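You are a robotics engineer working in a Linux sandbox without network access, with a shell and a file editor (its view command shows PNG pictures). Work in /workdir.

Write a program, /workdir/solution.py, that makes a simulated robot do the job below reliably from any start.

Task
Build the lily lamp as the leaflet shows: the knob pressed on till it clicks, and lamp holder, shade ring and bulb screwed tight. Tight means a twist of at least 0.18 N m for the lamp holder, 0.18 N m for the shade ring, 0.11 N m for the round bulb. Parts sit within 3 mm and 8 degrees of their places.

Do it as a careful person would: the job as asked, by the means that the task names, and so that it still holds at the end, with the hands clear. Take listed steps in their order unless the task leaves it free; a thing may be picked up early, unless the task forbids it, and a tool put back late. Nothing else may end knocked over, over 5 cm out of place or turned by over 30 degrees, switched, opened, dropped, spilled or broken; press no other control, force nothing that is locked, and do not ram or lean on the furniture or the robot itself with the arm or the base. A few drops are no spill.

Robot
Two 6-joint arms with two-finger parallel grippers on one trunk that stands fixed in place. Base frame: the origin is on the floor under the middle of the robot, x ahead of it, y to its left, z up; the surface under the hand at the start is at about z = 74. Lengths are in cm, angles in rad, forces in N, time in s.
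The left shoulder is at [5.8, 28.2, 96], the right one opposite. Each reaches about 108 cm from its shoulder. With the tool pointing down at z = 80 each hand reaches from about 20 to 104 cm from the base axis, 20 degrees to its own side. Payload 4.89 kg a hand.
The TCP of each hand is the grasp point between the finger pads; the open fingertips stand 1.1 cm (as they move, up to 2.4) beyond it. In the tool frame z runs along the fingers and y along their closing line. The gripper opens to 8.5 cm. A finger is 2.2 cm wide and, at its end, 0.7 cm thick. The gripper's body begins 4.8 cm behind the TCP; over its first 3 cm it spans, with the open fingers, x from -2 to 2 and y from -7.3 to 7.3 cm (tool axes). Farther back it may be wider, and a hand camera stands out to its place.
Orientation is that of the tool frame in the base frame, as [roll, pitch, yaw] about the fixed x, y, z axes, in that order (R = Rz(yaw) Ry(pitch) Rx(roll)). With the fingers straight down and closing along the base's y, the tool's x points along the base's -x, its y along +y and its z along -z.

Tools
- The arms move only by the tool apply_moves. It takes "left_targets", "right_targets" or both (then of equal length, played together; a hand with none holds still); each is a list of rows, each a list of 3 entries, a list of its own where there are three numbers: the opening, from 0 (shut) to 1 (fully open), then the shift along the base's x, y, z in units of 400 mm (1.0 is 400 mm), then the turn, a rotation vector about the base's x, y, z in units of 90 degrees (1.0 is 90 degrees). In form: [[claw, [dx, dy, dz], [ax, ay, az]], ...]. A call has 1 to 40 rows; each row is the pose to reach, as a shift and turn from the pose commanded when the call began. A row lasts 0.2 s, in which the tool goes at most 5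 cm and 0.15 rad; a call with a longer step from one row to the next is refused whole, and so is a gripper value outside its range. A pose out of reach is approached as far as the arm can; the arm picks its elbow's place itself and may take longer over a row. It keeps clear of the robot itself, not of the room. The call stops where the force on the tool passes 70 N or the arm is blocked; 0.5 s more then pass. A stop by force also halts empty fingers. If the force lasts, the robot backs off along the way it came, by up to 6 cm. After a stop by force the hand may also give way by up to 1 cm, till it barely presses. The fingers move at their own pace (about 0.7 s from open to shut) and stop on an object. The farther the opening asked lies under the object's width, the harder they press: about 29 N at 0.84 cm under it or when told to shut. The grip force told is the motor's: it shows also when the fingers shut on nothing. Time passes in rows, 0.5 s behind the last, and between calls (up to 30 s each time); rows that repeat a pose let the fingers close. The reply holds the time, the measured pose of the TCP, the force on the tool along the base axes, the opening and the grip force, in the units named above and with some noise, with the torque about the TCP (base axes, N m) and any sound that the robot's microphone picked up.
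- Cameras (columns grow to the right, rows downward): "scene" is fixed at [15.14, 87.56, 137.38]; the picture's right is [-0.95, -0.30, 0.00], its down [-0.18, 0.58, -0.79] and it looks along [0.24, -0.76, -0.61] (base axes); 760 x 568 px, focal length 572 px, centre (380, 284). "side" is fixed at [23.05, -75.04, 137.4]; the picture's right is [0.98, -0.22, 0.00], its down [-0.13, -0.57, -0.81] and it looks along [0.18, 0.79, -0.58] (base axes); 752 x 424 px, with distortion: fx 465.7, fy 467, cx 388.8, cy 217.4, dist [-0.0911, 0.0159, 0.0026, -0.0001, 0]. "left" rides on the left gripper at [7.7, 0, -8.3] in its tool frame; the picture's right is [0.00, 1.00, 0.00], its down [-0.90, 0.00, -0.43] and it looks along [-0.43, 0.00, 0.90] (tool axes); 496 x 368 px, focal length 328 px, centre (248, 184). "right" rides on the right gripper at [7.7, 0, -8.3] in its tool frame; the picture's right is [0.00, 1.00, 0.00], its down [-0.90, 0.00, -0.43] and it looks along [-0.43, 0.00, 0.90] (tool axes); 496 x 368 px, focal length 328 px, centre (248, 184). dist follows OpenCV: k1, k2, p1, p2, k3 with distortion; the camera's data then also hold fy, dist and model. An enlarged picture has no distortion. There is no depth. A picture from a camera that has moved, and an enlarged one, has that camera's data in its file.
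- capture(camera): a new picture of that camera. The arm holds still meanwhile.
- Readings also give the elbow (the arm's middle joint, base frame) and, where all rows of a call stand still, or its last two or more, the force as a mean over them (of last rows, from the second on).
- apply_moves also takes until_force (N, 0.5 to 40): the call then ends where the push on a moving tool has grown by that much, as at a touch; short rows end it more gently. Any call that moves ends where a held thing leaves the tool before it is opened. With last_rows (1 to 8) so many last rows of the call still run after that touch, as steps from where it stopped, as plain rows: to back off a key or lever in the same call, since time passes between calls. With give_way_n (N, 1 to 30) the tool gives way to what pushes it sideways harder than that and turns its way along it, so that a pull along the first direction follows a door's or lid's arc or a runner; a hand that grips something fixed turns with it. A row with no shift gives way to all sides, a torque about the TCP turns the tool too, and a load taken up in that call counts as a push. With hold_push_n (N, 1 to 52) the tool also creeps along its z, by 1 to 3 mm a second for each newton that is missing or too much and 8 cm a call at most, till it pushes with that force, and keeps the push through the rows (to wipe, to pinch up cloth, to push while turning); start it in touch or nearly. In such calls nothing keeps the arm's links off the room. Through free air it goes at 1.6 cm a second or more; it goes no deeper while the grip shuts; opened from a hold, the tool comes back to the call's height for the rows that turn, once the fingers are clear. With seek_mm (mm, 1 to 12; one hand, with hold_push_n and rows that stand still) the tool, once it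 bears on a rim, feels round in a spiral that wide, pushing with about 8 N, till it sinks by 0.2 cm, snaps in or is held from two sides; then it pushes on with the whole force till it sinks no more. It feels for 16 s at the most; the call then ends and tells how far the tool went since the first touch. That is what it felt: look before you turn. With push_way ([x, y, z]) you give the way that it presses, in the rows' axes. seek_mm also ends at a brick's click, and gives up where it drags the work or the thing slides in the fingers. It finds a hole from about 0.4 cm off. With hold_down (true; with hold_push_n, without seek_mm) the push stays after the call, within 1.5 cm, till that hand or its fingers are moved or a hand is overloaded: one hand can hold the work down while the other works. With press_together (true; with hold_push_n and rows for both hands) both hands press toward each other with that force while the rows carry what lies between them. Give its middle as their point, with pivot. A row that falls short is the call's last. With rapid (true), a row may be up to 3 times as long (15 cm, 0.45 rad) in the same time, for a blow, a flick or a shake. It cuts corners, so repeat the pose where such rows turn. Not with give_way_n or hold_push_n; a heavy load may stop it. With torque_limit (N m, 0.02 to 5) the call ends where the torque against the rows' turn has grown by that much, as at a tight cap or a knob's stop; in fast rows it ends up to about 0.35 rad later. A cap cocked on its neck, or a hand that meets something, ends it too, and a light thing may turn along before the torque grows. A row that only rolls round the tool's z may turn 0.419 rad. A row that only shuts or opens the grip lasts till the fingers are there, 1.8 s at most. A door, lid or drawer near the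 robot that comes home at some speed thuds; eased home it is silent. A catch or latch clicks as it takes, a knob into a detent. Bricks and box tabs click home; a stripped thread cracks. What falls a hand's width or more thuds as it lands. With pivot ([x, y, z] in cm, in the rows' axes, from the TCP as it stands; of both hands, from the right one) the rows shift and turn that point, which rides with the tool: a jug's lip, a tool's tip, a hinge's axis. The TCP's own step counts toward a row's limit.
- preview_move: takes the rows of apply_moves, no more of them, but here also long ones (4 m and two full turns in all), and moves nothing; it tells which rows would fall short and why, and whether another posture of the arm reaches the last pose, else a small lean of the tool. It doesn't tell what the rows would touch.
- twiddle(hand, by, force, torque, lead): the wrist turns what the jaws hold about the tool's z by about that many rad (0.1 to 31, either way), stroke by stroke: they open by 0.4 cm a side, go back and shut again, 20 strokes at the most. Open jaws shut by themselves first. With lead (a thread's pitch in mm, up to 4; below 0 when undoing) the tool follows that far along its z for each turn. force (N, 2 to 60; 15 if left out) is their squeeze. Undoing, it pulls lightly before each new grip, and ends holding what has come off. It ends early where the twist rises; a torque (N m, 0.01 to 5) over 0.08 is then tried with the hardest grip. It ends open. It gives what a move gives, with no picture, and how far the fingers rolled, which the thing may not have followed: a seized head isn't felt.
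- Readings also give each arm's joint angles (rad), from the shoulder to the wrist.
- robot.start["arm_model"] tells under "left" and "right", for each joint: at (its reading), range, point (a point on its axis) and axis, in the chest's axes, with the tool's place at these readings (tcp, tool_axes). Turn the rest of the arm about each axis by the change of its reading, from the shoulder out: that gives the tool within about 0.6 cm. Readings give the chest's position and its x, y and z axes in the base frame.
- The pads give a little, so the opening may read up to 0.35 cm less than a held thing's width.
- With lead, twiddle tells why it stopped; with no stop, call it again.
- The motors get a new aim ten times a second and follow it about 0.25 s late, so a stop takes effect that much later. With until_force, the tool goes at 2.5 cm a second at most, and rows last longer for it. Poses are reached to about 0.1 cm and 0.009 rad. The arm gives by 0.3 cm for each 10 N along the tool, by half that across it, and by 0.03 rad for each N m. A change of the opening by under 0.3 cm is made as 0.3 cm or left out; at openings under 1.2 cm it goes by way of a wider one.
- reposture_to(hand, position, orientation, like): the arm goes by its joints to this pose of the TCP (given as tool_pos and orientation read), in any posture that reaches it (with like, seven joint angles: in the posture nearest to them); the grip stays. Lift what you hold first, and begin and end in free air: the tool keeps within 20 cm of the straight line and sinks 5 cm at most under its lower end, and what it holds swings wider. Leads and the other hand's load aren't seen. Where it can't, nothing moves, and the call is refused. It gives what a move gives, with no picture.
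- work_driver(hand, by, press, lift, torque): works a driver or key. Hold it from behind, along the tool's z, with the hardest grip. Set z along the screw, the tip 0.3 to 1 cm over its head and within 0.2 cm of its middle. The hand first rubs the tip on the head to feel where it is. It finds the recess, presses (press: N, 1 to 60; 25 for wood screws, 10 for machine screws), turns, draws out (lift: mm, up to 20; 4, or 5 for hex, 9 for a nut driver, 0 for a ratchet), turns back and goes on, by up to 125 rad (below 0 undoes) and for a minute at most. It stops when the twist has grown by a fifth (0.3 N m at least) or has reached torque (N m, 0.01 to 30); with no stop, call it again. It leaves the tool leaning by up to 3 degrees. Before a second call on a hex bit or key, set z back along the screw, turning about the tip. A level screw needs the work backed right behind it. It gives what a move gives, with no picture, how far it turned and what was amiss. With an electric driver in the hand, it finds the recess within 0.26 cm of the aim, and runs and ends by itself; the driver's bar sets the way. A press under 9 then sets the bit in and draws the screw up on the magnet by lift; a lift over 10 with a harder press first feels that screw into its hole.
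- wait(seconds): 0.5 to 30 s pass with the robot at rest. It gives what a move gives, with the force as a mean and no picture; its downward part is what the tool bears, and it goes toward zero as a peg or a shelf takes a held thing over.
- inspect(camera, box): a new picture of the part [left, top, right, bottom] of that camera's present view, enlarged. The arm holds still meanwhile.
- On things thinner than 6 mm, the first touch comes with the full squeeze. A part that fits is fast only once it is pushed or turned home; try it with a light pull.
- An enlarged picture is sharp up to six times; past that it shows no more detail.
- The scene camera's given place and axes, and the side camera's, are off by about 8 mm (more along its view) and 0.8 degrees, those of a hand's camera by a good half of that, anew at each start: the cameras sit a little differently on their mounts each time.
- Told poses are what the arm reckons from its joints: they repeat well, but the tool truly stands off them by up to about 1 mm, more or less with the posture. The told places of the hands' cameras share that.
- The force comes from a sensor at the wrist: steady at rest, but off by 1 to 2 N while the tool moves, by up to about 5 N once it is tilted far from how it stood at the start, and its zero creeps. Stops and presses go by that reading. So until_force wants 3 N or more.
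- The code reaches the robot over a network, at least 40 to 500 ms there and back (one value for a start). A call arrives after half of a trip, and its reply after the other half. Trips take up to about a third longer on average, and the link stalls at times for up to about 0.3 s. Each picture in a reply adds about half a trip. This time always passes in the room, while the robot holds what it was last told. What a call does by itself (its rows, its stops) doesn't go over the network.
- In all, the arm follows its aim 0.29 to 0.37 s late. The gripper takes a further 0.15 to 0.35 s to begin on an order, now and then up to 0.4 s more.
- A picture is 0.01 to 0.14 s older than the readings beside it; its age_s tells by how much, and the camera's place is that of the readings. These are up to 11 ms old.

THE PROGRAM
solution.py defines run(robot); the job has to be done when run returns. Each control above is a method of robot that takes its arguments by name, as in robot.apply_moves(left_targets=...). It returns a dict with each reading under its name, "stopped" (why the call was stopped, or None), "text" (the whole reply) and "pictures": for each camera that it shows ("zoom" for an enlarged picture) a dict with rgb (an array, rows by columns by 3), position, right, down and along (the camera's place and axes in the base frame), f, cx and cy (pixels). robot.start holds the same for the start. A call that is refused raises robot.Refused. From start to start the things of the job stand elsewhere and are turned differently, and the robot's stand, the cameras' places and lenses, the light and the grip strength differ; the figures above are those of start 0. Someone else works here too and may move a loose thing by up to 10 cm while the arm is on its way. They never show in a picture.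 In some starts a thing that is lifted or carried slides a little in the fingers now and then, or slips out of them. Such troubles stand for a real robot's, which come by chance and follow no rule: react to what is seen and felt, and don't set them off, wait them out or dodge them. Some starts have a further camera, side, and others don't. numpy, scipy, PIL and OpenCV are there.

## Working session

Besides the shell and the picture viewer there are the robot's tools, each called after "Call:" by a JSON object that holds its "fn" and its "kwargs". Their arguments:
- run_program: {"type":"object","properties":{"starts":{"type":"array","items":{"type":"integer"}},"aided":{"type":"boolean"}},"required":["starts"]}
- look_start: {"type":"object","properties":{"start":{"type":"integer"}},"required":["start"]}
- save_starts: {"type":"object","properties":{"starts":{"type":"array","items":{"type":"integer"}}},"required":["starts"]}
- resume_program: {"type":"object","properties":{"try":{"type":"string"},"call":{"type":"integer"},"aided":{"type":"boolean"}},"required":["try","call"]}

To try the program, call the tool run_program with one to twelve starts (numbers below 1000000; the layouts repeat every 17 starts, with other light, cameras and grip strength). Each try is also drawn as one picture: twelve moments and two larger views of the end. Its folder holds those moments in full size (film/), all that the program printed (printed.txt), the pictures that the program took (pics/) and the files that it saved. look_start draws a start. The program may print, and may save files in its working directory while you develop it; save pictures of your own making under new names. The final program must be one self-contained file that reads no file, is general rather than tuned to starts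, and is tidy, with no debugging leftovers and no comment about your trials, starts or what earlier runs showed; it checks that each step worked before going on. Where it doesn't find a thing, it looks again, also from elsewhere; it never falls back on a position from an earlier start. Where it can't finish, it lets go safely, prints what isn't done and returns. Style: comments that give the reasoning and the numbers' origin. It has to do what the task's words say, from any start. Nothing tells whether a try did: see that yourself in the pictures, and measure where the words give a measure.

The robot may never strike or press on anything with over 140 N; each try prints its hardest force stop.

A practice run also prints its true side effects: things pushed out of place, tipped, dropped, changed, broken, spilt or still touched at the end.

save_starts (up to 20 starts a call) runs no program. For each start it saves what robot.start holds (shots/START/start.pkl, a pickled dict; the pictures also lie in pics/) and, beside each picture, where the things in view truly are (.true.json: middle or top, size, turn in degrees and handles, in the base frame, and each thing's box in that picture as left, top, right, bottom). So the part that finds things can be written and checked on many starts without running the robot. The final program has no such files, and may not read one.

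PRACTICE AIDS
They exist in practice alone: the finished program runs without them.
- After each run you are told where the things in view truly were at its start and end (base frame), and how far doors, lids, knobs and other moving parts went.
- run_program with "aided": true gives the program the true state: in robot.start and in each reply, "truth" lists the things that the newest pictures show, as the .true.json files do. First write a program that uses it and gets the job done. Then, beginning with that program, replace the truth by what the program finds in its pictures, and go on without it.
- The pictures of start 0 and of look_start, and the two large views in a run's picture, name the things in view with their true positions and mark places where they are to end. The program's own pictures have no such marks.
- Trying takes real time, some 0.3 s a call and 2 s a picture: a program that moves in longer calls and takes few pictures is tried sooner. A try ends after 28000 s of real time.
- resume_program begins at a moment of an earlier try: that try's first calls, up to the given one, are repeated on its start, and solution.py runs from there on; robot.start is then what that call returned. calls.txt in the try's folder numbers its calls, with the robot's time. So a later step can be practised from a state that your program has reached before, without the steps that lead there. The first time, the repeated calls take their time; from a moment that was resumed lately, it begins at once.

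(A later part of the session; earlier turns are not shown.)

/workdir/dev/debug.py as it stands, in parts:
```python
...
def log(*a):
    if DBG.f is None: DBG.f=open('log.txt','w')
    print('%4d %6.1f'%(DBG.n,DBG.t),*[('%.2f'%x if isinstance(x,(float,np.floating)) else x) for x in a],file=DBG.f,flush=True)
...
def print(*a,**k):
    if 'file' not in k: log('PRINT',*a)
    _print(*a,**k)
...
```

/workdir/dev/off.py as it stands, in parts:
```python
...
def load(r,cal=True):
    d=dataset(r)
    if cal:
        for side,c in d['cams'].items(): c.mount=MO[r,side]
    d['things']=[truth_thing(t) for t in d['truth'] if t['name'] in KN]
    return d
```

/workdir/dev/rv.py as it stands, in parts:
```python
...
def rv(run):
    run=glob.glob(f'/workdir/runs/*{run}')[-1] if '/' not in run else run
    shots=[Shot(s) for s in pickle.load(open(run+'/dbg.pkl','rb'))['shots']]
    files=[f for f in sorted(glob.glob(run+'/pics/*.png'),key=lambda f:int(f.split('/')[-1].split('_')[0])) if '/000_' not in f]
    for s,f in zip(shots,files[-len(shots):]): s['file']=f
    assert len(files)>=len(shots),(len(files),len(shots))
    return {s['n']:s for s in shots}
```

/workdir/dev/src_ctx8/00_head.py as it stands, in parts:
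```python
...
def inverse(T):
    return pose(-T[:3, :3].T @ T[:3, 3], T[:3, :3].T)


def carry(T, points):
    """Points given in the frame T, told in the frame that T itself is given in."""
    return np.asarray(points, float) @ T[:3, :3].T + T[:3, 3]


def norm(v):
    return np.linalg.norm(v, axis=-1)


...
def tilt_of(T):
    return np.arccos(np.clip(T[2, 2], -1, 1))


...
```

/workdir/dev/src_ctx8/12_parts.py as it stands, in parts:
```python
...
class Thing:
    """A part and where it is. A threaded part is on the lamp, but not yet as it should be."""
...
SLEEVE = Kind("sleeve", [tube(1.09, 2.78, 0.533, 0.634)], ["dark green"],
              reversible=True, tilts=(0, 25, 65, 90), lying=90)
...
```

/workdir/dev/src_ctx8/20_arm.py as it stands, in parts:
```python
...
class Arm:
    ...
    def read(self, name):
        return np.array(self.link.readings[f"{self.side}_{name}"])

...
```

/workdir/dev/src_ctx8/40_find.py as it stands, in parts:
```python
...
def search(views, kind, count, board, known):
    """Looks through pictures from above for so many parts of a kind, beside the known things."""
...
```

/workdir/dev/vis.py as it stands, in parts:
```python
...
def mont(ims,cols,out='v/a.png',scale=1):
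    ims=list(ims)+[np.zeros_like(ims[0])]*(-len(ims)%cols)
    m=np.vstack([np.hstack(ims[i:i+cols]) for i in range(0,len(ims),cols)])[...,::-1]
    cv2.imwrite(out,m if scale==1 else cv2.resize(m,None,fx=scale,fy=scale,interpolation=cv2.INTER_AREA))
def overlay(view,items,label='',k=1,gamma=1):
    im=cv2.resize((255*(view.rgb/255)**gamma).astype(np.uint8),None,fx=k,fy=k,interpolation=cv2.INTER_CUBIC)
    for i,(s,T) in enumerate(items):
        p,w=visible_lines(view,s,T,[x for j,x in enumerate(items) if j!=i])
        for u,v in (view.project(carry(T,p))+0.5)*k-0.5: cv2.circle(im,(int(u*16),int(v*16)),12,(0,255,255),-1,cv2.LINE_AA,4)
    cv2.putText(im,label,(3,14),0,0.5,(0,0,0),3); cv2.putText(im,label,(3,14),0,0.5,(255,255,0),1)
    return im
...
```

```bash
cd /workdir; grep -h DROP runs/032_*/log.txt | cut -c1-120; cat > dev/last_ex.py <<'E'
# python dev/last_ex.py kind RUN... : last examine pictures of that kind
exec(open('/workdir/dev/rv.py').read())
import re
ims=[]
for run in sys.argv[2:]:
    S=rv(run); L=[l for l in open(glob.glob(f'/workdir/runs/*{run}')[-1]+'/log.txt') if 'examine '+sys.argv[1] in l]
    l=L[-1]; print(run,l.strip()); n=int(l.split()[0]); ns=[k for k in S if k<=n][-2:]
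    nxt=[S[k] for k in S if k>n]; 
    th=[t for t in (nxt[0].loose if nxt else []) if t.kind.name==sys.argv[1]]
    for k in ns: ims.append(overlay(S[k].view,[t.model for t in th],run[-2:]+' %d'%k))
mont(ims,4,scale=0.85)
E
python dev/last_ex.py leaf 032_start68 032_start72 032_start74 032_start75
```

```text
 206  553.5 DROP sleeve row 14 16 at [49.    9.94 94.24] from lamp 0.10
 390 1027.9 DROP leaf row 6 33 at [35.09 32.55 92.71] from lamp 26.54
 116  302.6 DROP knob row 11 13 at [71.37  1.57 87.31] from lamp 4.27
 408 1060.8 DROP lamp holder row 7 32 at [63.71  9.18 98.46] from lamp 11.06
 625 1615.0 DROP shade ring row 17 38 at [65.68 12.36 99.77] from lamp 10.96
 383  980.5 DROP large whorl row 8 16 at [47.86 24.93 98.4 ] from lamp 20.30
 486 1256.9 DROP small whorl row 17 19 at [ 44.01   5.04 101.19] from lamp 0.04
 549 1444.7 DROP shade ring row 24 25 at [32.96 21.05 80.6 ] from lamp 19.46
 645 1699.6 DROP bulb row 22 24 at [ 28.48 -20.01  89.26] from lamp 29.38
 444 1205.5 DROP small whorl row 16 18 at [ 48.96   9.91 101.3 ] from lamp 0.09
 199  597.4 DROP sleeve row 6 16 at [47.62 38.6  93.49] from lamp 28.57
 396 1182.0 DROP leaf row 30 32 at [55.    6.89 94.09] from lamp 4.09
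 289  791.6 DROP leaf row 1 19 at [26.07 41.54 85.09] from lamp 44.90
 435 1171.7 DROP lamp holder row 17 30 at [35.44 -6.07 98.47] from lamp 10.55
 630 1641.9 DROP small whorl row 2 17 at [ 47.6  -36.49  94.63] from lamp 37.05
 784 2045.6 DROP bulb row 18 23 at [ 28.18 -24.58 102.2 ] from lamp 29.41
 167  503.1 DROP leaf row 6 18 at [55.73 21.59 93.74] from lamp 24.73
 173  505.0 DROP leaf row 29 31 at [51.65 10.06 94.06] from lamp 4.01
 294  848.6 DROP calyx row 13 17 at [40.31 -3.94 90.86] from lamp 16.46
032_start68 630 1662.8 examine leaf [42.11 31.35 76.12] -> [42.1  31.46 75.75] tilt 170 err [ 0.01 -0.01 -0.09] tilt 170/169 yawerr 178.3
032_start72 722 2130.8 examine leaf [62.19  5.45 76.15] -> [62.21  5.55 76.64] tilt 156 err [ 0.08 -0.03 -0.1 ] tilt 156/155 yawerr 102.6
032_start74 497 1495.1 examine leaf [66.84 21.21 76.12] -> [66.88 21.1  75.77] tilt 169 err [ 0.   -0.1  -0.07] tilt 169/169 yawerr 169.0
032_start75 504 1453.1 examine leaf [60.41  9.26 78.9 ] -> [60.65  8.66 79.58] tilt 143 err [ 1.24 -0.02  2.23] tilt 143/176 yawerr 122.7
```

View /workdir/v/a.png

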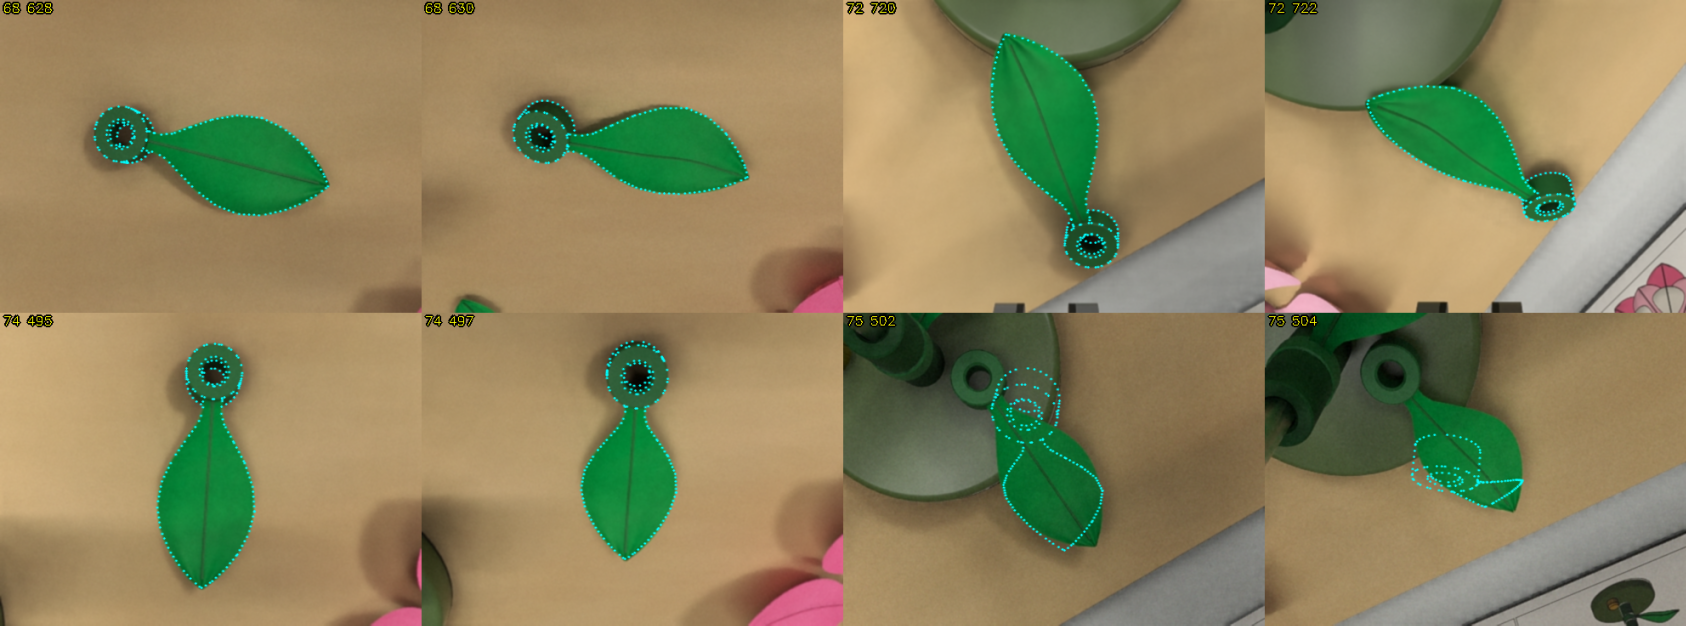

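```bash
cd /workdir && awk '$1>=620 && $1<=760' runs/032_start69/log.txt | grep -v "fit_lamp\|colour\|fit find" | cut -c1-230 | head -70; echo; grep -B8 -A12 "left the tool" runs/032_start73/log.txt | cut -c1-200 | head -40
```

```text
 621 1597.7     fit take worth 0.70 shift [ 0.   -0.05  0.  ] turn [-0.    0.    0.06]
 624 1610.7   took gap 4.08
 625 1615.0 DROP shade ring row 17 38 at [65.68 12.36 99.77] from lamp 10.96
 626 1616.7   heard thud
 627 1618.7 PRINT Step 12: forced drop.
 629 1621.5 == take_stock
 647 1668.1   sight left moved [-0.04 -0.04] 0.00 err [-0.08  0.03  0.  ] tilt 0/0 yawerr 1.1
 647 1668.1   threaded None
 651 1685.2 examine shade ring [65.77 12.91 75.51] -> [65.8  12.98 75.49] tilt 0 err [-0.   -0.02 -0.01] tilt 0/180
 656 1701.0 examine bulb [ 63.56 -24.56  76.83] -> [ 63.58 -24.58  76.53] tilt 71 err [0.08 0.02 0.03] tilt 71/71
 656 1701.0 stock 2 + 11
 656 1701.0 == mount 11 shade ring
 656 1701.0   move_aside [62.97 20.93 74.9 ] tilt 0.00
 656 1701.0   take shade ring left [65.8  12.98 75.49] lean 20 20 cost 1.02
 660 1716.0     fit take worth 0.66 shift [-0.02 -0.02  0.  ] turn [-0.04 -0.02 -0.44]
 663 1728.8   took gap 4.11
 668 1742.8     fit_load worth 0.70
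 668 1742.8   load moved [-0.04  0.01 -0.03] [ 0.33 -0.98  0.18] old err [-0.01  0.02 -0.03] tilt 0/180 new err [ 0.01 -0.    0.01] tilt 1/180
 670 1747.3     feel False [-2.52  3.5   0.4 ] bottom [-10.82  15.85   0.54] F [-0.5 -2.3  0.1] 
 671 1749.8     feel True [-1.24  4.    0.1 ] bottom [-10.83  15.85   0.02] F [-0.2 -2.4  0.2] 
 677 1764.0 examine shade ring [62.97 20.93 75.49] -> [62.98 20.93 75.49] tilt 0 err [-0.02  0.03 -0.01] tilt 0/180
 677 1764.0   take shade ring left [62.98 20.93 75.49] lean 0 0 cost 0.31
 680 1770.0     fit take worth 0.68 shift [0.01 0.01 0.  ] turn [-0.   -0.01  0.2 ]
 683 1782.9   took gap 4.20
 688 1797.8     fit_load worth 0.68
 688 1797.8   load moved [-0.01 -0.01 -0.01] [ 0.02  0.79 -1.13] old err [-0.07 -0.03 -0.05] tilt 0/180 new err [-0.08 -0.01 -0.04] tilt 1/180
 689 1797.8   aim moved [ 0.07 -0.04] 0.00 err [-0.01 -0.    0.  ] tilt 0/0 yawerr 1.1
 691 1803.0     feel False [-2.49  3.5   0.4 ] bottom [ 0.06 -0.02 19.37] F [-0.3 -1.  -0.3] 
 692 1806.5     feel False [-1.17  4.    0.1 ] bottom [ 0.01 -0.03 18.39] F [-0.4 -1.1  2. ] 
 697 1818.7     fit_load worth 0.68
 697 1818.7   load moved [-0.   -0.01 -0.  ] [-0.29 -0.23 -0.32] old err [-0.09  0.01  0.04] tilt 0/179 new err [-0.09  0.01  0.04] tilt 1/179
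 698 1818.7   aim moved [ 0.01 -0.  ] 0.00 err [-0. -0.  0.] tilt 0/0 yawerr 1.1
 700 1823.7     feel False [-2.34  3.5   0.4 ] bottom [ 0.    0.03 19.38] F [-0.4 -0.7  0.3] 
 701 1827.1     feel False [-1.18  4.    0.1 ] bottom [ 0.01  0.   18.37] F [ 0.2 -0.8  2.8] 
 706 1839.4     fit_load worth 0.67
 706 1839.4   load moved [-0. -0. -0.] [-0.2   0.15 -0.98] old err [-0.09  0.    0.02] tilt 0/179 new err [-0.09  0.01  0.02] tilt 0/179
 707 1839.4   aim moved [ 0.02 -0.03] 0.00 err [ 0.02 -0.03  0.  ] tilt 0/0 yawerr 1.1
 709 1844.3     feel False [-2.32  3.5   0.4 ] bottom [-0.05  0.02 19.45] F [-0.2 -1.   0.2] 
 710 1848.2     feel True [-1.25  4.    0.1 ] bottom [-0.01 -0.03 18.38] F [-0.1 -1.4  0.8] 
 710 1848.2 PRINT Step 12: the shade ring doesn't go on.
 711 1849.4 == put_down
 714 1858.7     feel False [-2.51  3.5   0.4 ] bottom [-6.9  21.89  0.46] F [ 0.2 -0.6 -0.1] 
 715 1861.3     feel True [-1.16  4.    0.1 ] bottom [-6.92 21.92  0.03] F [ 0.  -1.4  0.4] 
 717 1864.8 == take_stock
 735 1913.4   sight left moved [-0.06  0.07] 0.00 err [-0.04  0.04  0.  ] tilt 0/0 yawerr 1.1
 735 1913.4   threaded None
 739 1924.6 examine shade ring [66.91 26.91 75.49] -> [66.96 26.88 75.49] tilt 0 err [-0.04 -0.02 -0.01] tilt 0/180
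 744 1939.5 examine bulb [ 63.57 -24.59  76.53] -> [ 63.57 -24.59  76.53] tilt 71 err [0.07 0.01 0.03] tilt 71/71
 744 1939.5 stock 2 + 11
 744 1939.5 == mount 11 shade ring
 744 1939.5   take shade ring left [66.96 26.88 75.49] lean 0 0 cost 0.31
 748 1951.6     fit take worth 0.67 shift [0.   0.03 0.  ] turn [ 0.   -0.01  0.4 ]
 751 1964.5   took gap 4.20
 756 1979.3     fit_load worth 0.69
 756 1979.3   load moved [-0.01 -0.01 -0.01] [-0.04  0.3  -1.54] old err [-0.06 -0.04  0.01] tilt 0/180 new err [-0.07 -0.03  0.02] tilt 0/180
 757 1979.3   aim moved [ 0.02 -0.04] 0.00 err [-0.02  0.01  0.  ] tilt 0/0 yawerr 1.1
 759 1984.4     feel False [-2.48  3.5   0.4 ] bottom [ 0.07 -0.02 19.41] F [ 0.2 -1.1  0.1] 
 760 1988.6     feel True [-1.21  4.    0.1 ] bottom [ 0.03 -0.02 18.36] F [-0.1 -1.4  0.9] 

 217  578.4     colour 0.95
 217  578.4   threaded err [ 0.04  0.01 -0.12] tilt 0/0
 217  578.4   confirm seen err [ 0.04  0.01 -0.12] tilt 0/0 SEAT err [ 0.   -0.02 -0.01] tilt 0/0
 217  578.4 == mount 4 leaf
 217  578.4   move_aside [31.85 15.54 75.62] tilt 35.67
 217  578.4   take leaf left [21.97 44.98 74.7 ] lean 35 35 cost 2.51
 221  602.1     fit take worth 0.75 shift [-0.03 -0.03  0.  ] turn [0.01 0.   0.26]
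 221  602.1     colour 0.92
 224  612.9   stopped stopped in row 6 (left hand): the held thing left the tool; the commanded pose is now the measured one
 224  612.9   FOLLOW the left arm didn't get through: stopped in row 6 (left hand): the held thing left the tool; the commanded pose is now the measured one [27.96 38.26 87.02] [24.62 39.82 81.56] : [
 224  612.9 PRINT Step 5: the left arm didn't get through: stopped in row 6 (left hand): the held thing left the tool; the commanded pose is now the measured one.
 226  615.6 == take_stock
 244  658.2     fit_lamp n 623 worth 0.67
 244  658.2   sight left moved [ 0.04 -0.07] 0.00 err [0.04 0.01 0.  ] tilt 0/0 yawerr -0.1
 244  658.2     fit find_threaded worth 0.17 shift [0.35 0.21 0.18] turn [-1.28 -0.25  5.69]
 244  658.2     colour 0.15
 244  658.2     fit find_threaded worth 0.16 shift [-0.04 -0.11 -0.31] turn [ 1.07 -0.54 -3.14]
 244  658.2     colour 0.16
 244  658.2     fit find_threaded worth 0.19 shift [0.02 0.04 0.21] turn [-1.58 -2.74 -0.09]
 244  658.2     colour 0.16
 244  658.2     fit find_threaded worth 0.17 shift [0.02 0.03 0.12] turn [-1.45 -1.16 -0.03]
 244  658.2     colour 0.17
 244  658.2     fit find_threaded worth 0.17 shift [ 0.09 -0.02 -0.21] turn [ 1.33  0.69 -0.86]
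```

```bash
cd /workdir && grep -l "examine shade ring.*tilt [0-9]*/1[0-9][0-9]" runs/*/log.txt; grep -h "examine shade ring" runs/*/log.txt | sed 's/.*tilt //' | sort | uniq -c | sort -rn | head -20; echo; grep -h "confirm seen" -B0 runs/02[4-7]*/log.txt | sed 's/.*SEAT//; s/.*tilt //' | awk '{print $1}' | sort | uniq -c; cat > dev/t52.py <<'E'
exec(open('/workdir/dev/rv.py').read())
S=rv('032_start69'); L=[l for l in open('/workdir/runs/032_start69/log.txt') if 'examine shade' in l]
ims=[]
for l in (L[0],L[-1]):
    n=int(l.split()[0]); print(l.strip())
    for k in [k for k in S if k<=n][-2:]:
        im=cv2.imread(S[k]['file'])[...,::-1]; ims.append((255*(im/255)**0.55).astype(np.uint8))
mont(ims,4)
E
python dev/t52.py; python - <<'E'
import json,glob
for f in sorted(glob.glob('/workdir/shots/*/pics/*scene*.true.json'))[:1]: 
    for t in json.load(open(f)) if isinstance(json.load(open(f)),list) else json.load(open(f)).get('things',[]):
        if 'ring' in t['name'] or 'sleeve' in t['name']: print(t)
E
```

```text
runs/032_start69/log.txt
    118 0/0
      5 0/180
      4 17/19
      2 16/18
      2 15/17
      1 18/17
      1 17/17
      1 16/17
      1 15/16
      1  865 2270.7 examine shade ring [33.42  3.24 75.49] -> None None None
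      1  847 2219.8 examine shade ring [33.38  3.23 75.49] -> None None None
      1  816 2136.4 examine shade ring [33.44  3.15 75.48] -> None None None
      1  797 2082.0 examine shade ring [33.39  3.17 75.49] -> None None None
      1  779 2031.0 examine shade ring [33.42  3.12 75.5 ] -> None None None
      1  748 1946.8 examine shade ring [33.41  3.15 75.48] -> None None None
      1  729 1892.2 examine shade ring [33.41  3.19 75.49] -> None None None
      1  711 1841.3 examine shade ring [33.4   3.08 75.5 ] -> None None None
      1  680 1757.7 examine shade ring [33.4   3.14 75.48] -> None None None
      1  661 1703.3 examine shade ring [33.38  3.17 75.49] -> None None None
      1  643 1652.1 examine shade ring [33.4   3.16 75.49] -> None None None

    360 --
    344 0/0
     17 0/180
73  192.6 examine shade ring [59.89 16.86 75.5 ] -> [59.88 16.89 75.49] tilt 0 err [-0.02 -0.01 -0.01] tilt 0/0
875 2289.6 examine shade ring [79.03 26.94 75.5 ] -> [78.98 26.97 75.49] tilt 0 err [-0.02 -0.03 -0.01] tilt 0/180
{'name': 'stem sleeve', 'centre': [39.7, -8.2, 76.3], 'size': [2.2, 2.2, 2.8], 'yaw': 4.0, 'tilt': 0, 'foot_top_z': [74.9, 77.7], 'box': [401, 229, 412, 247]}
{'name': 'stem sleeve', 'centre': [25.6, 24.1, 75.1], 'size': [2.2, 2.2, 2.8], 'yaw': -88.0, 'tilt': 90, 'foot_top_z': [73.7, 76.4], 'box': [429, 358, 450, 376]}
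{'name': 'stem sleeve', 'centre': [39.1, 46.0, 76.3], 'size': [2.2, 2.2, 2.8], 'yaw': 179.0, 'tilt': 0, 'foot_top_z': [74.9, 77.7], 'box': [288, 440, 307, 468]}
{'name': 'shade ring', 'centre': [28.8, 7.5, 75.5], 'size': [4.2, 4.2, 1.2], 'yaw': 46.0, 'tilt': 0, 'foot_top_z': [74.9, 76.1], 'box': [430, 288, 455, 308]}
```

View /workdir/v/a.png

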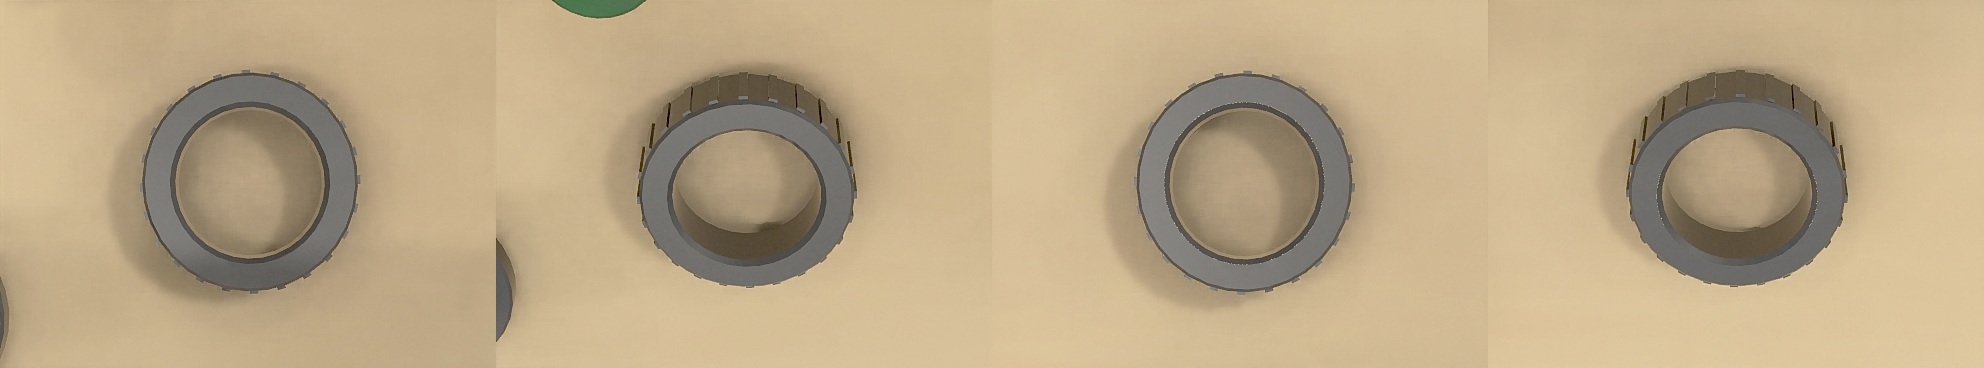

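```bash
cd /workdir && grep -h "examine sleeve" runs/0[12]*/log.txt | grep -v None | sed 's/.*tilt //' | sort | uniq -c | sort -rn | head -20; cat > dev/t53.py <<'E'
exec(open('/workdir/dev/rv.py').read())
for run in sorted(glob.glob('/workdir/runs/02[0-9]_*')+glob.glob('/workdir/runs/032_*')):
    try: d=pickle.load(open(run+'/dbg.pkl','rb'))
    except OSError: continue
    done=set()
    for s in d['shots']:
        st=s['state']; tk=st.get('taken')
        if s['tag']=='measure_load' and isinstance(tk,list) and tk[0][0]=='sleeve' and tilt_of(tk[0][1])>0.3 and st['loads'][s['side']]:
            T=tk[0][1]; key=tuple(np.round(T[:3,3],1))
            if key in done: continue
            done.add(key)
            h=Thing(SLEEVE,s['tool']@st['loads'][s['side']][1]); c=[t for t in s['truth'] if t['name']=='stem sleeve']
            if not c: continue
            t=min(c,key=lambda t:norm(h.middle-t['centre'])); B=inverse(st['board'])@T
            mid=carry(B,SLEEVE.shape.middle)
            sign=None if abs(tilt_of(h.pose)-np.pi/2)<0.3 else (1 if (t['tilt']<90)==(tilt_of(h.pose)<np.pi/2) else -1)
            print(run[-11:],'layout',int(run.split('start')[-1])%17,'mid',mid.round(1),'my up',B[:3,2].round(2),'true top',None if sign is None else (sign*B[:3,2]).round(2))
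E
python dev/t53.py
```

```text
    150 0/0
     41 90/90
021_start31 layout 14 mid [-20.   -3.    0.2] my up [ 0.99  0.11 -0.  ] true top [-0.99 -0.11  0.  ]
021_start34 layout 0 mid [-20.4  14.1   0.2] my up [ 1.    0.03 -0.  ] true top [-1.   -0.03  0.  ]
021_start35 layout 1 mid [-20.4  28.7   0.2] my up [ 1.   -0.05  0.  ] true top [-1.    0.05 -0.  ]
021_start40 layout 6 mid [-20.2   3.9   0.2] my up [ 1.   -0.09  0.  ] true top [-1.    0.09 -0.  ]
025_start35 layout 1 mid [-20.5  28.7   0.2] my up [ 1.   -0.05  0.  ] true top [-1.    0.05 -0.  ]
025_start36 layout 2 mid [-20.2  20.5   0.2] my up [ 1.    0.03 -0.  ] true top [-1.   -0.03  0.  ]
025_start38 layout 4 mid [-19.3   9.4   0.2] my up [ 0.98  0.2  -0.  ] true top [-0.98 -0.2   0.  ]
025_start43 layout 9 mid [-20.6   9.5   0.2] my up [1.   0.09 0.  ] true top [-1.   -0.09 -0.  ]
025_start44 layout 10 mid [-20.7  16.8   0.2] my up [ 0.97 -0.26 -0.  ] true top [-0.97  0.26  0.  ]
025_start44 layout 10 mid [-19.7  -1.1   0.2] my up [1.   0.03 0.  ] true top [-1.   -0.03 -0.  ]
025_start46 layout 12 mid [-19.5  -2.8   0.2] my up [ 1.   -0.06 -0.  ] true top [-1.    0.06  0.  ]
026_start35 layout 1 mid [-20.4  28.7   0.2] my up [ 1.   -0.05  0.  ] true top [-1.    0.05 -0.  ]
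026_start36 layout 2 mid [-20.2  20.5   0.2] my up [1.   0.03 0.  ] true top [-1.   -0.03 -0.  ]
026_start38 layout 4 mid [-19.4   9.4   0.2] my up [ 0.98  0.2  -0.  ] true top [-0.98 -0.2   0.  ]
026_start48 layout 14 mid [-20.   -3.    0.2] my up [ 0.99  0.11 -0.  ] true top [-0.99 -0.11  0.  ]
027_start51 layout 0 mid [-20.4  14.1   0.2] my up [1.   0.03 0.  ] true top [-1.   -0.03 -0.  ]
027_start52 layout 1 mid [-20.5  28.6   0.2] my up [ 1.   -0.05 -0.  ] true top [-1.    0.05  0.  ]
027_start53 layout 2 mid [-20.3  20.5   0.2] my up [ 1.    0.04 -0.  ] true top [-1.   -0.04  0.  ]
027_start55 layout 4 mid [-19.4   9.5   0.2] my up [ 0.98  0.2  -0.  ] true top [-0.98 -0.2   0.  ]
027_start57 layout 6 mid [-20.3   4.    0.2] my up [ 1.   -0.09  0.  ] true top [-1.    0.09 -0.  ]
027_start60 layout 9 mid [-20.6   9.6   0.2] my up [1.  0.1 0. ] true top [-1.  -0.1 -0. ]
032_start69 layout 1 mid [-20.4  28.8   0.2] my up [ 1.   -0.05  0.  ] true top [-1.    0.05 -0.  ]
032_start70 layout 2 mid [-20.2  20.5   0.2] my up [ 1.    0.03 -0.  ] true top [-1.   -0.03  0.  ]
032_start72 layout 4 mid [-19.4   9.4   0.2] my up [ 0.98  0.21 -0.  ] true top [-0.98 -0.21  0.  ]
```

```bash
cd /workdir && cat > dev/t54.py <<'E'
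import pickle,glob,numpy as np
# truth jumps of loose things that the robot didn't hold
for run in sorted(glob.glob('/workdir/runs/02[1-7]_*')+glob.glob('/workdir/runs/032_*')):
    try: d=pickle.load(open(run+'/dbg.pkl','rb')); L=open(run+'/log.txt').read().split('\n')
    except OSError: continue
    for i,l in enumerate(L):
        if 'PRINT' in l and ("didn't get the" in l or "isn't where it was" in l or 'touched' in l) and 'lamp isn' not in l:
            n=int(l.split()[0]); tk=[x for x in L[:i] if '   take ' in x][-1]; mid=np.array(tk.split('[')[1].split(']')[0].split(),float)
            name=tk.split('take ')[1].split(' left')[0].split(' right')[0].split()[-1]; n0=int(tk.split()[0])
            def near(sh):
                c=[t for s in sh for t in s['truth'] if t['name'].split()[-1]==name]
                t=min(c,key=lambda t:np.linalg.norm(np.array(t['centre'])-mid)); return t['centre'],t['yaw'],t['tilt']
            print(run[-11:],l[18:70],near([s for s in d['shots'] if s['n']<=n0][-30:]),'->',near([s for s in d['shots'] if s['n']>n][:6]))
E
python dev/t54.py; cat dev/dry.py
```

```text
021_start32 Step 2: the fingers didn't get the sleeve. ([33.6, 19.8, 76.3], -162.0, 0) -> ([40.1, 21.5, 76.3], -163.0, 0)
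021_start34 Step 7: the fingers didn't get the calyx. ([56.5, 23.0, 75.5], -90.0, 0) -> ([57.6, 17.6, 75.5], -92.0, 0)
021_start35 Step 2: the fingers didn't get the sleeve. ([54.5, 14.5, 76.3], 77.0, 0) -> ([57.4, 21.3, 76.3], 75.0, 0)
025_start32 Step 3: the fingers didn't get the leaf. ([28.3, 33.2, 76.2], 127.0, 0) -> ([28.7, 24.1, 76.2], 146.0, 0)
025_start35 Step 13: the bulb isn't where it was. ([57.4, -20.7, 77.7], -12.0, 61) -> ([57.4, -20.7, 77.7], -12.0, 61)
025_start35 Step 13: the bulb isn't where it was. ([57.4, -20.7, 77.7], -12.0, 61) -> ([57.4, -20.7, 77.7], -12.0, 61)
025_start35 Step 13: the bulb isn't where it was. ([57.4, -20.7, 77.7], -12.0, 61) -> ([57.4, -20.7, 77.7], -12.0, 61)
025_start35 Step 13: the bulb isn't where it was. ([57.4, -20.7, 77.7], -12.0, 61) -> ([57.4, -20.7, 77.7], -12.0, 61)
025_start41 Step 9: the large whorl isn't where it was. ([54.6, 37.9, 76.8], -89.0, 0) -> ([58.7, 33.1, 76.8], -82.0, 0)
025_start43 Step 7: the fingers didn't get the calyx. ([66.5, 13.0, 75.5], -90.0, 0) -> ([60.8, 16.6, 75.5], -83.0, 0)
027_start52 Step 3: the hand touched something on its way to the ([57.2, 25.4, 76.2], 167.0, 0) -> ([63.4, 23.2, 76.2], 175.0, 0)
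027_start56 Step 5: the fingers didn't get the leaf. ([33.3, 19.8, 76.2], 58.0, 0) -> ([32.0, 24.6, 76.2], 55.0, 0)
027_start57 Step 3: the fingers didn't get the leaf. ([56.1, 25.5, 76.2], -162.0, 0) -> ([61.8, 17.1, 76.2], -150.0, 0)
032_start68 Step 4: the sleeve isn't where it was. ([49.0, 10.0, 78.5], 5.0, 0) -> ([49.0, 10.0, 78.5], 5.0, 0)
032_start69 Step 4: the fingers didn't get the sleeve. ([63.8, 31.9, 76.3], 55.0, 0) -> ([59.2, 38.9, 76.3], 54.0, 0)
032_start72 Step 4: the fingers didn't get the sleeve. ([53.3, 10.6, 78.5], -2.0, 0) -> ([53.3, 10.6, 78.5], -2.0, 0)
# kinematic dry run on random layouts: python dev/dry.py FIRST LAST
import sys,glob,time,traceback
for f in sorted(glob.glob('/workdir/dev/src/*.py')): exec(compile(open(f).read(),f,'exec'))
np.set_printoptions(precision=1,suppress=True)
class FL:
    readings={f'{s}_{k}':v for s in('left','right') for k,v in dict(grasp_force=0,finger_gap=3).items()}; clicked=False
notes=[]
Arm.pose=property(lambda s:s.T); Arm.gap=property(lambda s:s.g); Arm.roll=property(lambda s:s.roll_at(s.T)); Arm.g=3.0
def play(s,path,**k):
    bad=[T for T in path if not s.reaches(T)]
    if bad:
        q=[s.solve(T) for T in bad]
        over=max(9 if x is None else np.max(np.maximum(JOINT_LOW-x[0],x[0]-JOINT_HIGH)) for x in q)
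        fr=[f.name for f in traceback.extract_stack()[-6:-1] if f.name not in('follow','go','cross','travel')]
        notes.append('rows out %d over %.2f %s %s'%(len(bad),over,s.side,fr[-2:]))
    s.T=path[-1]
Arm.play=play
def set_fingers(s,o): s.opening=o; s.g=o if o else s.g-PLAY
Arm.set_fingers=set_fingers
Hand.look=lambda s,*a:View.__new__(type('V',(View,),dict(camera=s.camera,tool=s.T)))
fit_thing=lambda t,*a:(t,1.0); colour_share=lambda *a:1; fit_load=lambda p,*a:(p,1.0); measure=lambda g,*a:g
fit_lamp=lambda v,f,*a:(f,np.ones(99) if v else np.ones(0)); calibrate=lambda v,f,r:(f,1.0); find_lamp_yaw=lambda v,b,f,m:f
Bench.find_threaded=lambda b,v:b.coming[0] if v else None
def lower(j,h,goal,depth=0):
    h.go(raised(goal@inverse(h.load.pose),h.pose[2,3])); h.go(goal@inverse(h.load.pose),0.5); return True
Builder.lower=lower; Arm.feel=lambda *a:True; Builder.tighten=lambda *a:0.5
Arm.twist=lambda s,a:setattr(s,'T',s.T@spin(z=a))
def stroke(j,h,c): j.turn_about(h,c,STROKE-h.roll); return True
Builder.stroke=stroke
_ma=Builder.move_aside
def ma(j,p): notes.append('aside '+p.thing.kind.name); _ma(j,p)
Builder.move_aside=ma
def layout(seed):
    rng=np.random.default_rng(seed); j=Builder.__new__(Builder); j.link=FL(); j.tried=[]; b=j.bench=Bench(j.link)
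    for h in b.hands: h.T=h.home
    c=np.array([rng.choice([44,44,49,49,54,59,64,74]),rng.uniform(-1,11),BOARD_LEVEL])
    b.board=upright(c-[3,0,0],rng.uniform(-1,1)*DEG); b.foot=upright(c,-90*DEG if rng.random()<0.7 else rng.uniform(0,TURN)); b.sighted_by=b.hands[0]
    R={LARGE:(2,2,31,32),CALYX:(7.5,7.5,13,13),MEDIUM:(2,4,-22,-17),SMALL:(-14,4,-44,-34),LEAF:(-22,-12,8,45),SLEEVE:(-24,-2,-19,43),HOLDER:(-21,-3,-19,16),RING:(-23,-10,-35,15),BULB:(-22,7,-38,9),KNOB:(-23,-6,-31,23)}
    for k in (LARGE,CALYX,MEDIUM,SMALL,LEAF,LEAF,HOLDER,BULB,RING,SLEEVE,SLEEVE,SLEEVE,KNOB):
        tree=cKDTree(np.vstack([t.cloud(0.6)[:,:2] for t in b.lamp+b.fixtures+b.loose]))
        for _ in range(500):
            p=c+[rng.uniform(*R[k][:2]),rng.uniform(*R[k][2:]),0]
            tilt=k.lying if k is BULB or (k is SLEEVE and rng.random()<0.25) or (k in(KNOB,HOLDER) and rng.random()<0.05) else 0
            ax=rot((0,0,rng.uniform(0,TURN)))@rot((0,tilt,0)); t=resting(k,ax,p,BOARD_LEVEL); pts=t.cloud(0.6)
            low=pts[pts[:,2]<pts[:,2].min()+0.15]; lv=np.unique(ground_level(b.board,low))
            if len(lv)>1 or (lv[0]<BOARD_LEVEL and ground_level(b.board,pts[pts[:,2]<pts[:,2].min()+1]).max()>TABLE_LEVEL): continue
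            if tree.query(pts[:,:2])[0].min()>(0.3 if k in(MEDIUM,CALYX,LARGE) else 1.5): b.loose.append(resting(k,ax,p,lv[0])); break
        else: return None
    return j
if __name__=='__main__':
  for seed in range(int(sys.argv[1]),int(sys.argv[2])):
    j=layout(seed); t=time.time(); notes.clear()
    if j is None: continue
    b=j.bench; res='ok'
    try:
        for th in list(b.loose):
            if b.examine(th,b.loose) is None: notes.append('NOVIEW '+th.kind.name)
        for st in STEPS:
            j.link.clicked=False; j.mount(st)
        j.step_back()
    except Setback as e:
        k=STEPS[min(12,len(b.mounted))].kind; res='FAIL step %d %s %s'%(len(b.mounted)+1,e,[(x.middle-b.foot[:3,3],round(tilt_of(x.pose)/DEG)) for x in b.loose if x.kind is k])
    print(seed,b.foot[:2,3],round(yaw_of(b.foot)/DEG),res,[n for n in notes if n!='aside bulb'],'%.0fs'%(time.time()-t),flush=True)
```

```bash
cd /workdir && awk '$1>=206 && $1<=385' runs/032_start68/log.txt | grep -v "fit_lamp\|colour\|fit find\|feel\|fit_load" | grep "sleeve\|==\|PRINT\|thread\|stock\|fit take" | cut -c1-190; echo; awk '$1>=199 && $1<=390' runs/032_start72/log.txt | grep "sleeve\|==\|PRINT\|thread\|stock\|fit take" | grep -v "fit find" | cut -c1-190
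```

```text
 206  553.5 DROP sleeve row 14 16 at [49.    9.94 94.24] from lamp 0.10
 208  556.7 PRINT Step 4: forced drop.
 210  559.3 == take_stock
 228  600.7   threaded err [-0.1   0.12  3.82] tilt 5/0
 244  644.9 examine sleeve [25.77 23.99 75.39] -> [25.64 24.03 75.09] tilt 90 err [ 0.04  0.03 -0.01] tilt 90/90
 265  700.6 stock 10 + 3
 265  700.6 == mount 3 sleeve
 265  700.6   take sleeve left [48.9  10.12 82.32] lean 33 30 cost 2.03
 269  713.3     fit take worth 0.39 shift [ 0.06 -0.06  0.  ] turn [-0.   -0.01  0.1 ]
 269  713.3 PRINT Step 4: the sleeve isn't where it was.
 269  713.3 == take_stock
 287  758.1   threaded None
 303  803.3 examine sleeve [25.78 24.04 75.39] -> [25.65 24.04 75.09] tilt 90 err [ 0.05  0.04 -0.01] tilt 90/90
 315  832.9 examine sleeve [53.73  4.97 76.62] -> None None None
 354  921.5   threaded err [0.09 0.17 0.2 ] tilt 4/19
 354  921.5 stock 10 + 3
 354  921.5 == mount 3 sleeve
 354  921.5   take sleeve left [48.99  9.77 90.8 ] lean 26 30 cost 1.72
 358  937.4     fit take worth 0.54 shift [ 0.03 -0.04  0.  ] turn [0.02 0.02 1.64]
 383 1005.5   threaded err [ 0.03 -0.01 -0.02] tilt 0/0
 383 1005.5 == mount 4 leaf

 199  597.4 DROP sleeve row 6 16 at [47.62 38.6  93.49] from lamp 28.57
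 201  601.4 PRINT Step 4: forced drop.
 203  604.6 == take_stock
 221  654.5   threaded err [0.04 0.18 3.4 ] tilt 2/0
 237  702.7 examine sleeve [31.01 19.87 75.39] -> [30.89 19.91 75.09] tilt 90 err [-0.01  0.01 -0.01] tilt 90/90
 258  762.1 stock 10 + 3
 258  762.1 == mount 3 sleeve
 258  762.1   take sleeve left [53.34 10.78 81.9 ] lean 29 30 cost 2.13
 262  776.8     fit take worth 0.62 shift [ 0.08 -0.28  0.  ] turn [-0. -0.  0.]
 266  792.3 PRINT Step 4: the fingers didn't get the sleeve.
 266  792.3 == take_stock
 284  842.8   threaded None
 300  890.9 examine sleeve [31.08 19.86 75.39] -> [30.89 19.9  75.09] tilt 90 err [-0.01  0.   -0.01] tilt 90/90
 347 1015.0   threaded None
 365 1076.5 stock 9 + 3
 365 1076.5 == mount 3 sleeve
 365 1076.5   take sleeve left [30.89 19.9  75.09] lean 50 40 cost 2.67
 369 1090.8     fit take worth 0.78 shift [ 0.03  0.03 -0.  ] turn [-0.    0.01 -0.03]
 389 1149.9   threaded err [-0.    0.09  0.03] tilt 0/180
 389 1149.9 == mount 4 leaf
```

```bash
cd /workdir && cat > dev/t55.py <<'E'
import glob,re,numpy as np
P={};N={}
for run in sorted(glob.glob('/workdir/runs/02[5-7]_*')+glob.glob('/workdir/runs/03[2-9]_*')):
    try: L=open(run+'/log.txt').read().split('\n')
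    except OSError: continue
    k=None; c=[]
    for i,l in enumerate(L):
        m=re.search(r'== mount \d+ (.*)',l)
        if m: k=m.group(1)
        if 'fit find_threaded' in l and 'colour' in L[i+1]: c.append((float(l.split('worth')[1].split()[0]),float(L[i+1].split()[-1])))
        if '   threaded' in l:
            if c:
                b=max(c,key=sum)
                ok='None' not in l and 'no truth' not in l and np.abs(np.array(l.split('[')[1].split(']')[0].split(),float)).max()<0.8
                (P if ok else N).setdefault(k,[]).append(b+(('None' not in l)*1,))
            c=[]
for k in P:
    p=np.array(P[k]); print(k,len(p),'worth',np.sort(p[:,0])[:4],'colour',np.sort(p[:,1])[:4],'sum',np.sort(p[:,:2].sum(1))[:4].round(2),'| neg',sorted(N.get(k,[]),key=lambda b:-b[0]-b[1])[:4])
E
python dev/t55.py
```

```text
knob 37 worth [0.69 0.7  0.71 0.71] colour [0.9  0.93 0.93 0.93] sum [1.65 1.65 1.65 1.66] | neg []
sleeve 105 worth [0.43 0.61 0.61 0.61] colour [0.8  0.8  0.81 0.82] sum [1.23 1.44 1.46 1.46] | neg [(0.27, 0.77, 1), (0.26, 0.74, 1), (0.23, 0.75, 0), (0.23, 0.75, 0)]
leaf 70 worth [0.61 0.63 0.64 0.66] colour [0.92 0.92 0.93 0.93] sum [1.53 1.57 1.58 1.58] | neg [(0.27, 0.71, 0), (0.27, 0.7, 0), (0.33, 0.61, 0), (0.3, 0.62, 0)]
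calyx 34 worth [0.56 0.56 0.57 0.58] colour [0.92 0.93 0.93 0.93] sum [1.49 1.49 1.5  1.5 ] | neg [(0.15, 0.43, 0)]
lamp holder 32 worth [0.55 0.55 0.56 0.57] colour [0.68 0.68 0.69 0.7 ] sum [1.23 1.24 1.28 1.28] | neg [(0.27, 0.02, 0), (0.25, 0.02, 0)]
large whorl 36 worth [0.58 0.59 0.6  0.6 ] colour [0.81 0.82 0.83 0.83] sum [1.41 1.43 1.44 1.44] | neg [(0.23, 0.1, 0), (0.16, 0.04, 0)]
medium whorl 34 worth [0.62 0.66 0.67 0.67] colour [0.78 0.79 0.8  0.8 ] sum [1.48 1.5  1.51 1.51] | neg []
small whorl 34 worth [0.58 0.6  0.61 0.63] colour [0.56 0.58 0.59 0.59] sum [1.18 1.23 1.23 1.24] | neg [(0.2, 0.0, 0)]
shade ring 30 worth [0.54 0.54 0.55 0.55] colour [0.86 0.86 0.86 0.87] sum [1.41 1.42 1.43 1.43] | neg [(0.62, 0.07, 0), (0.61, 0.06, 0), (0.59, 0.07, 0), (0.61, 0.04, 0)]
bulb 29 worth [0.5  0.51 0.54 0.54] colour [0.72 0.75 0.76 0.77] sum [1.3  1.32 1.34 1.34] | neg [(0.27, 0.21, 0), (0.25, 0.0, 0), (0.25, 0.0, 0), (0.2, 0.04, 0)]
```

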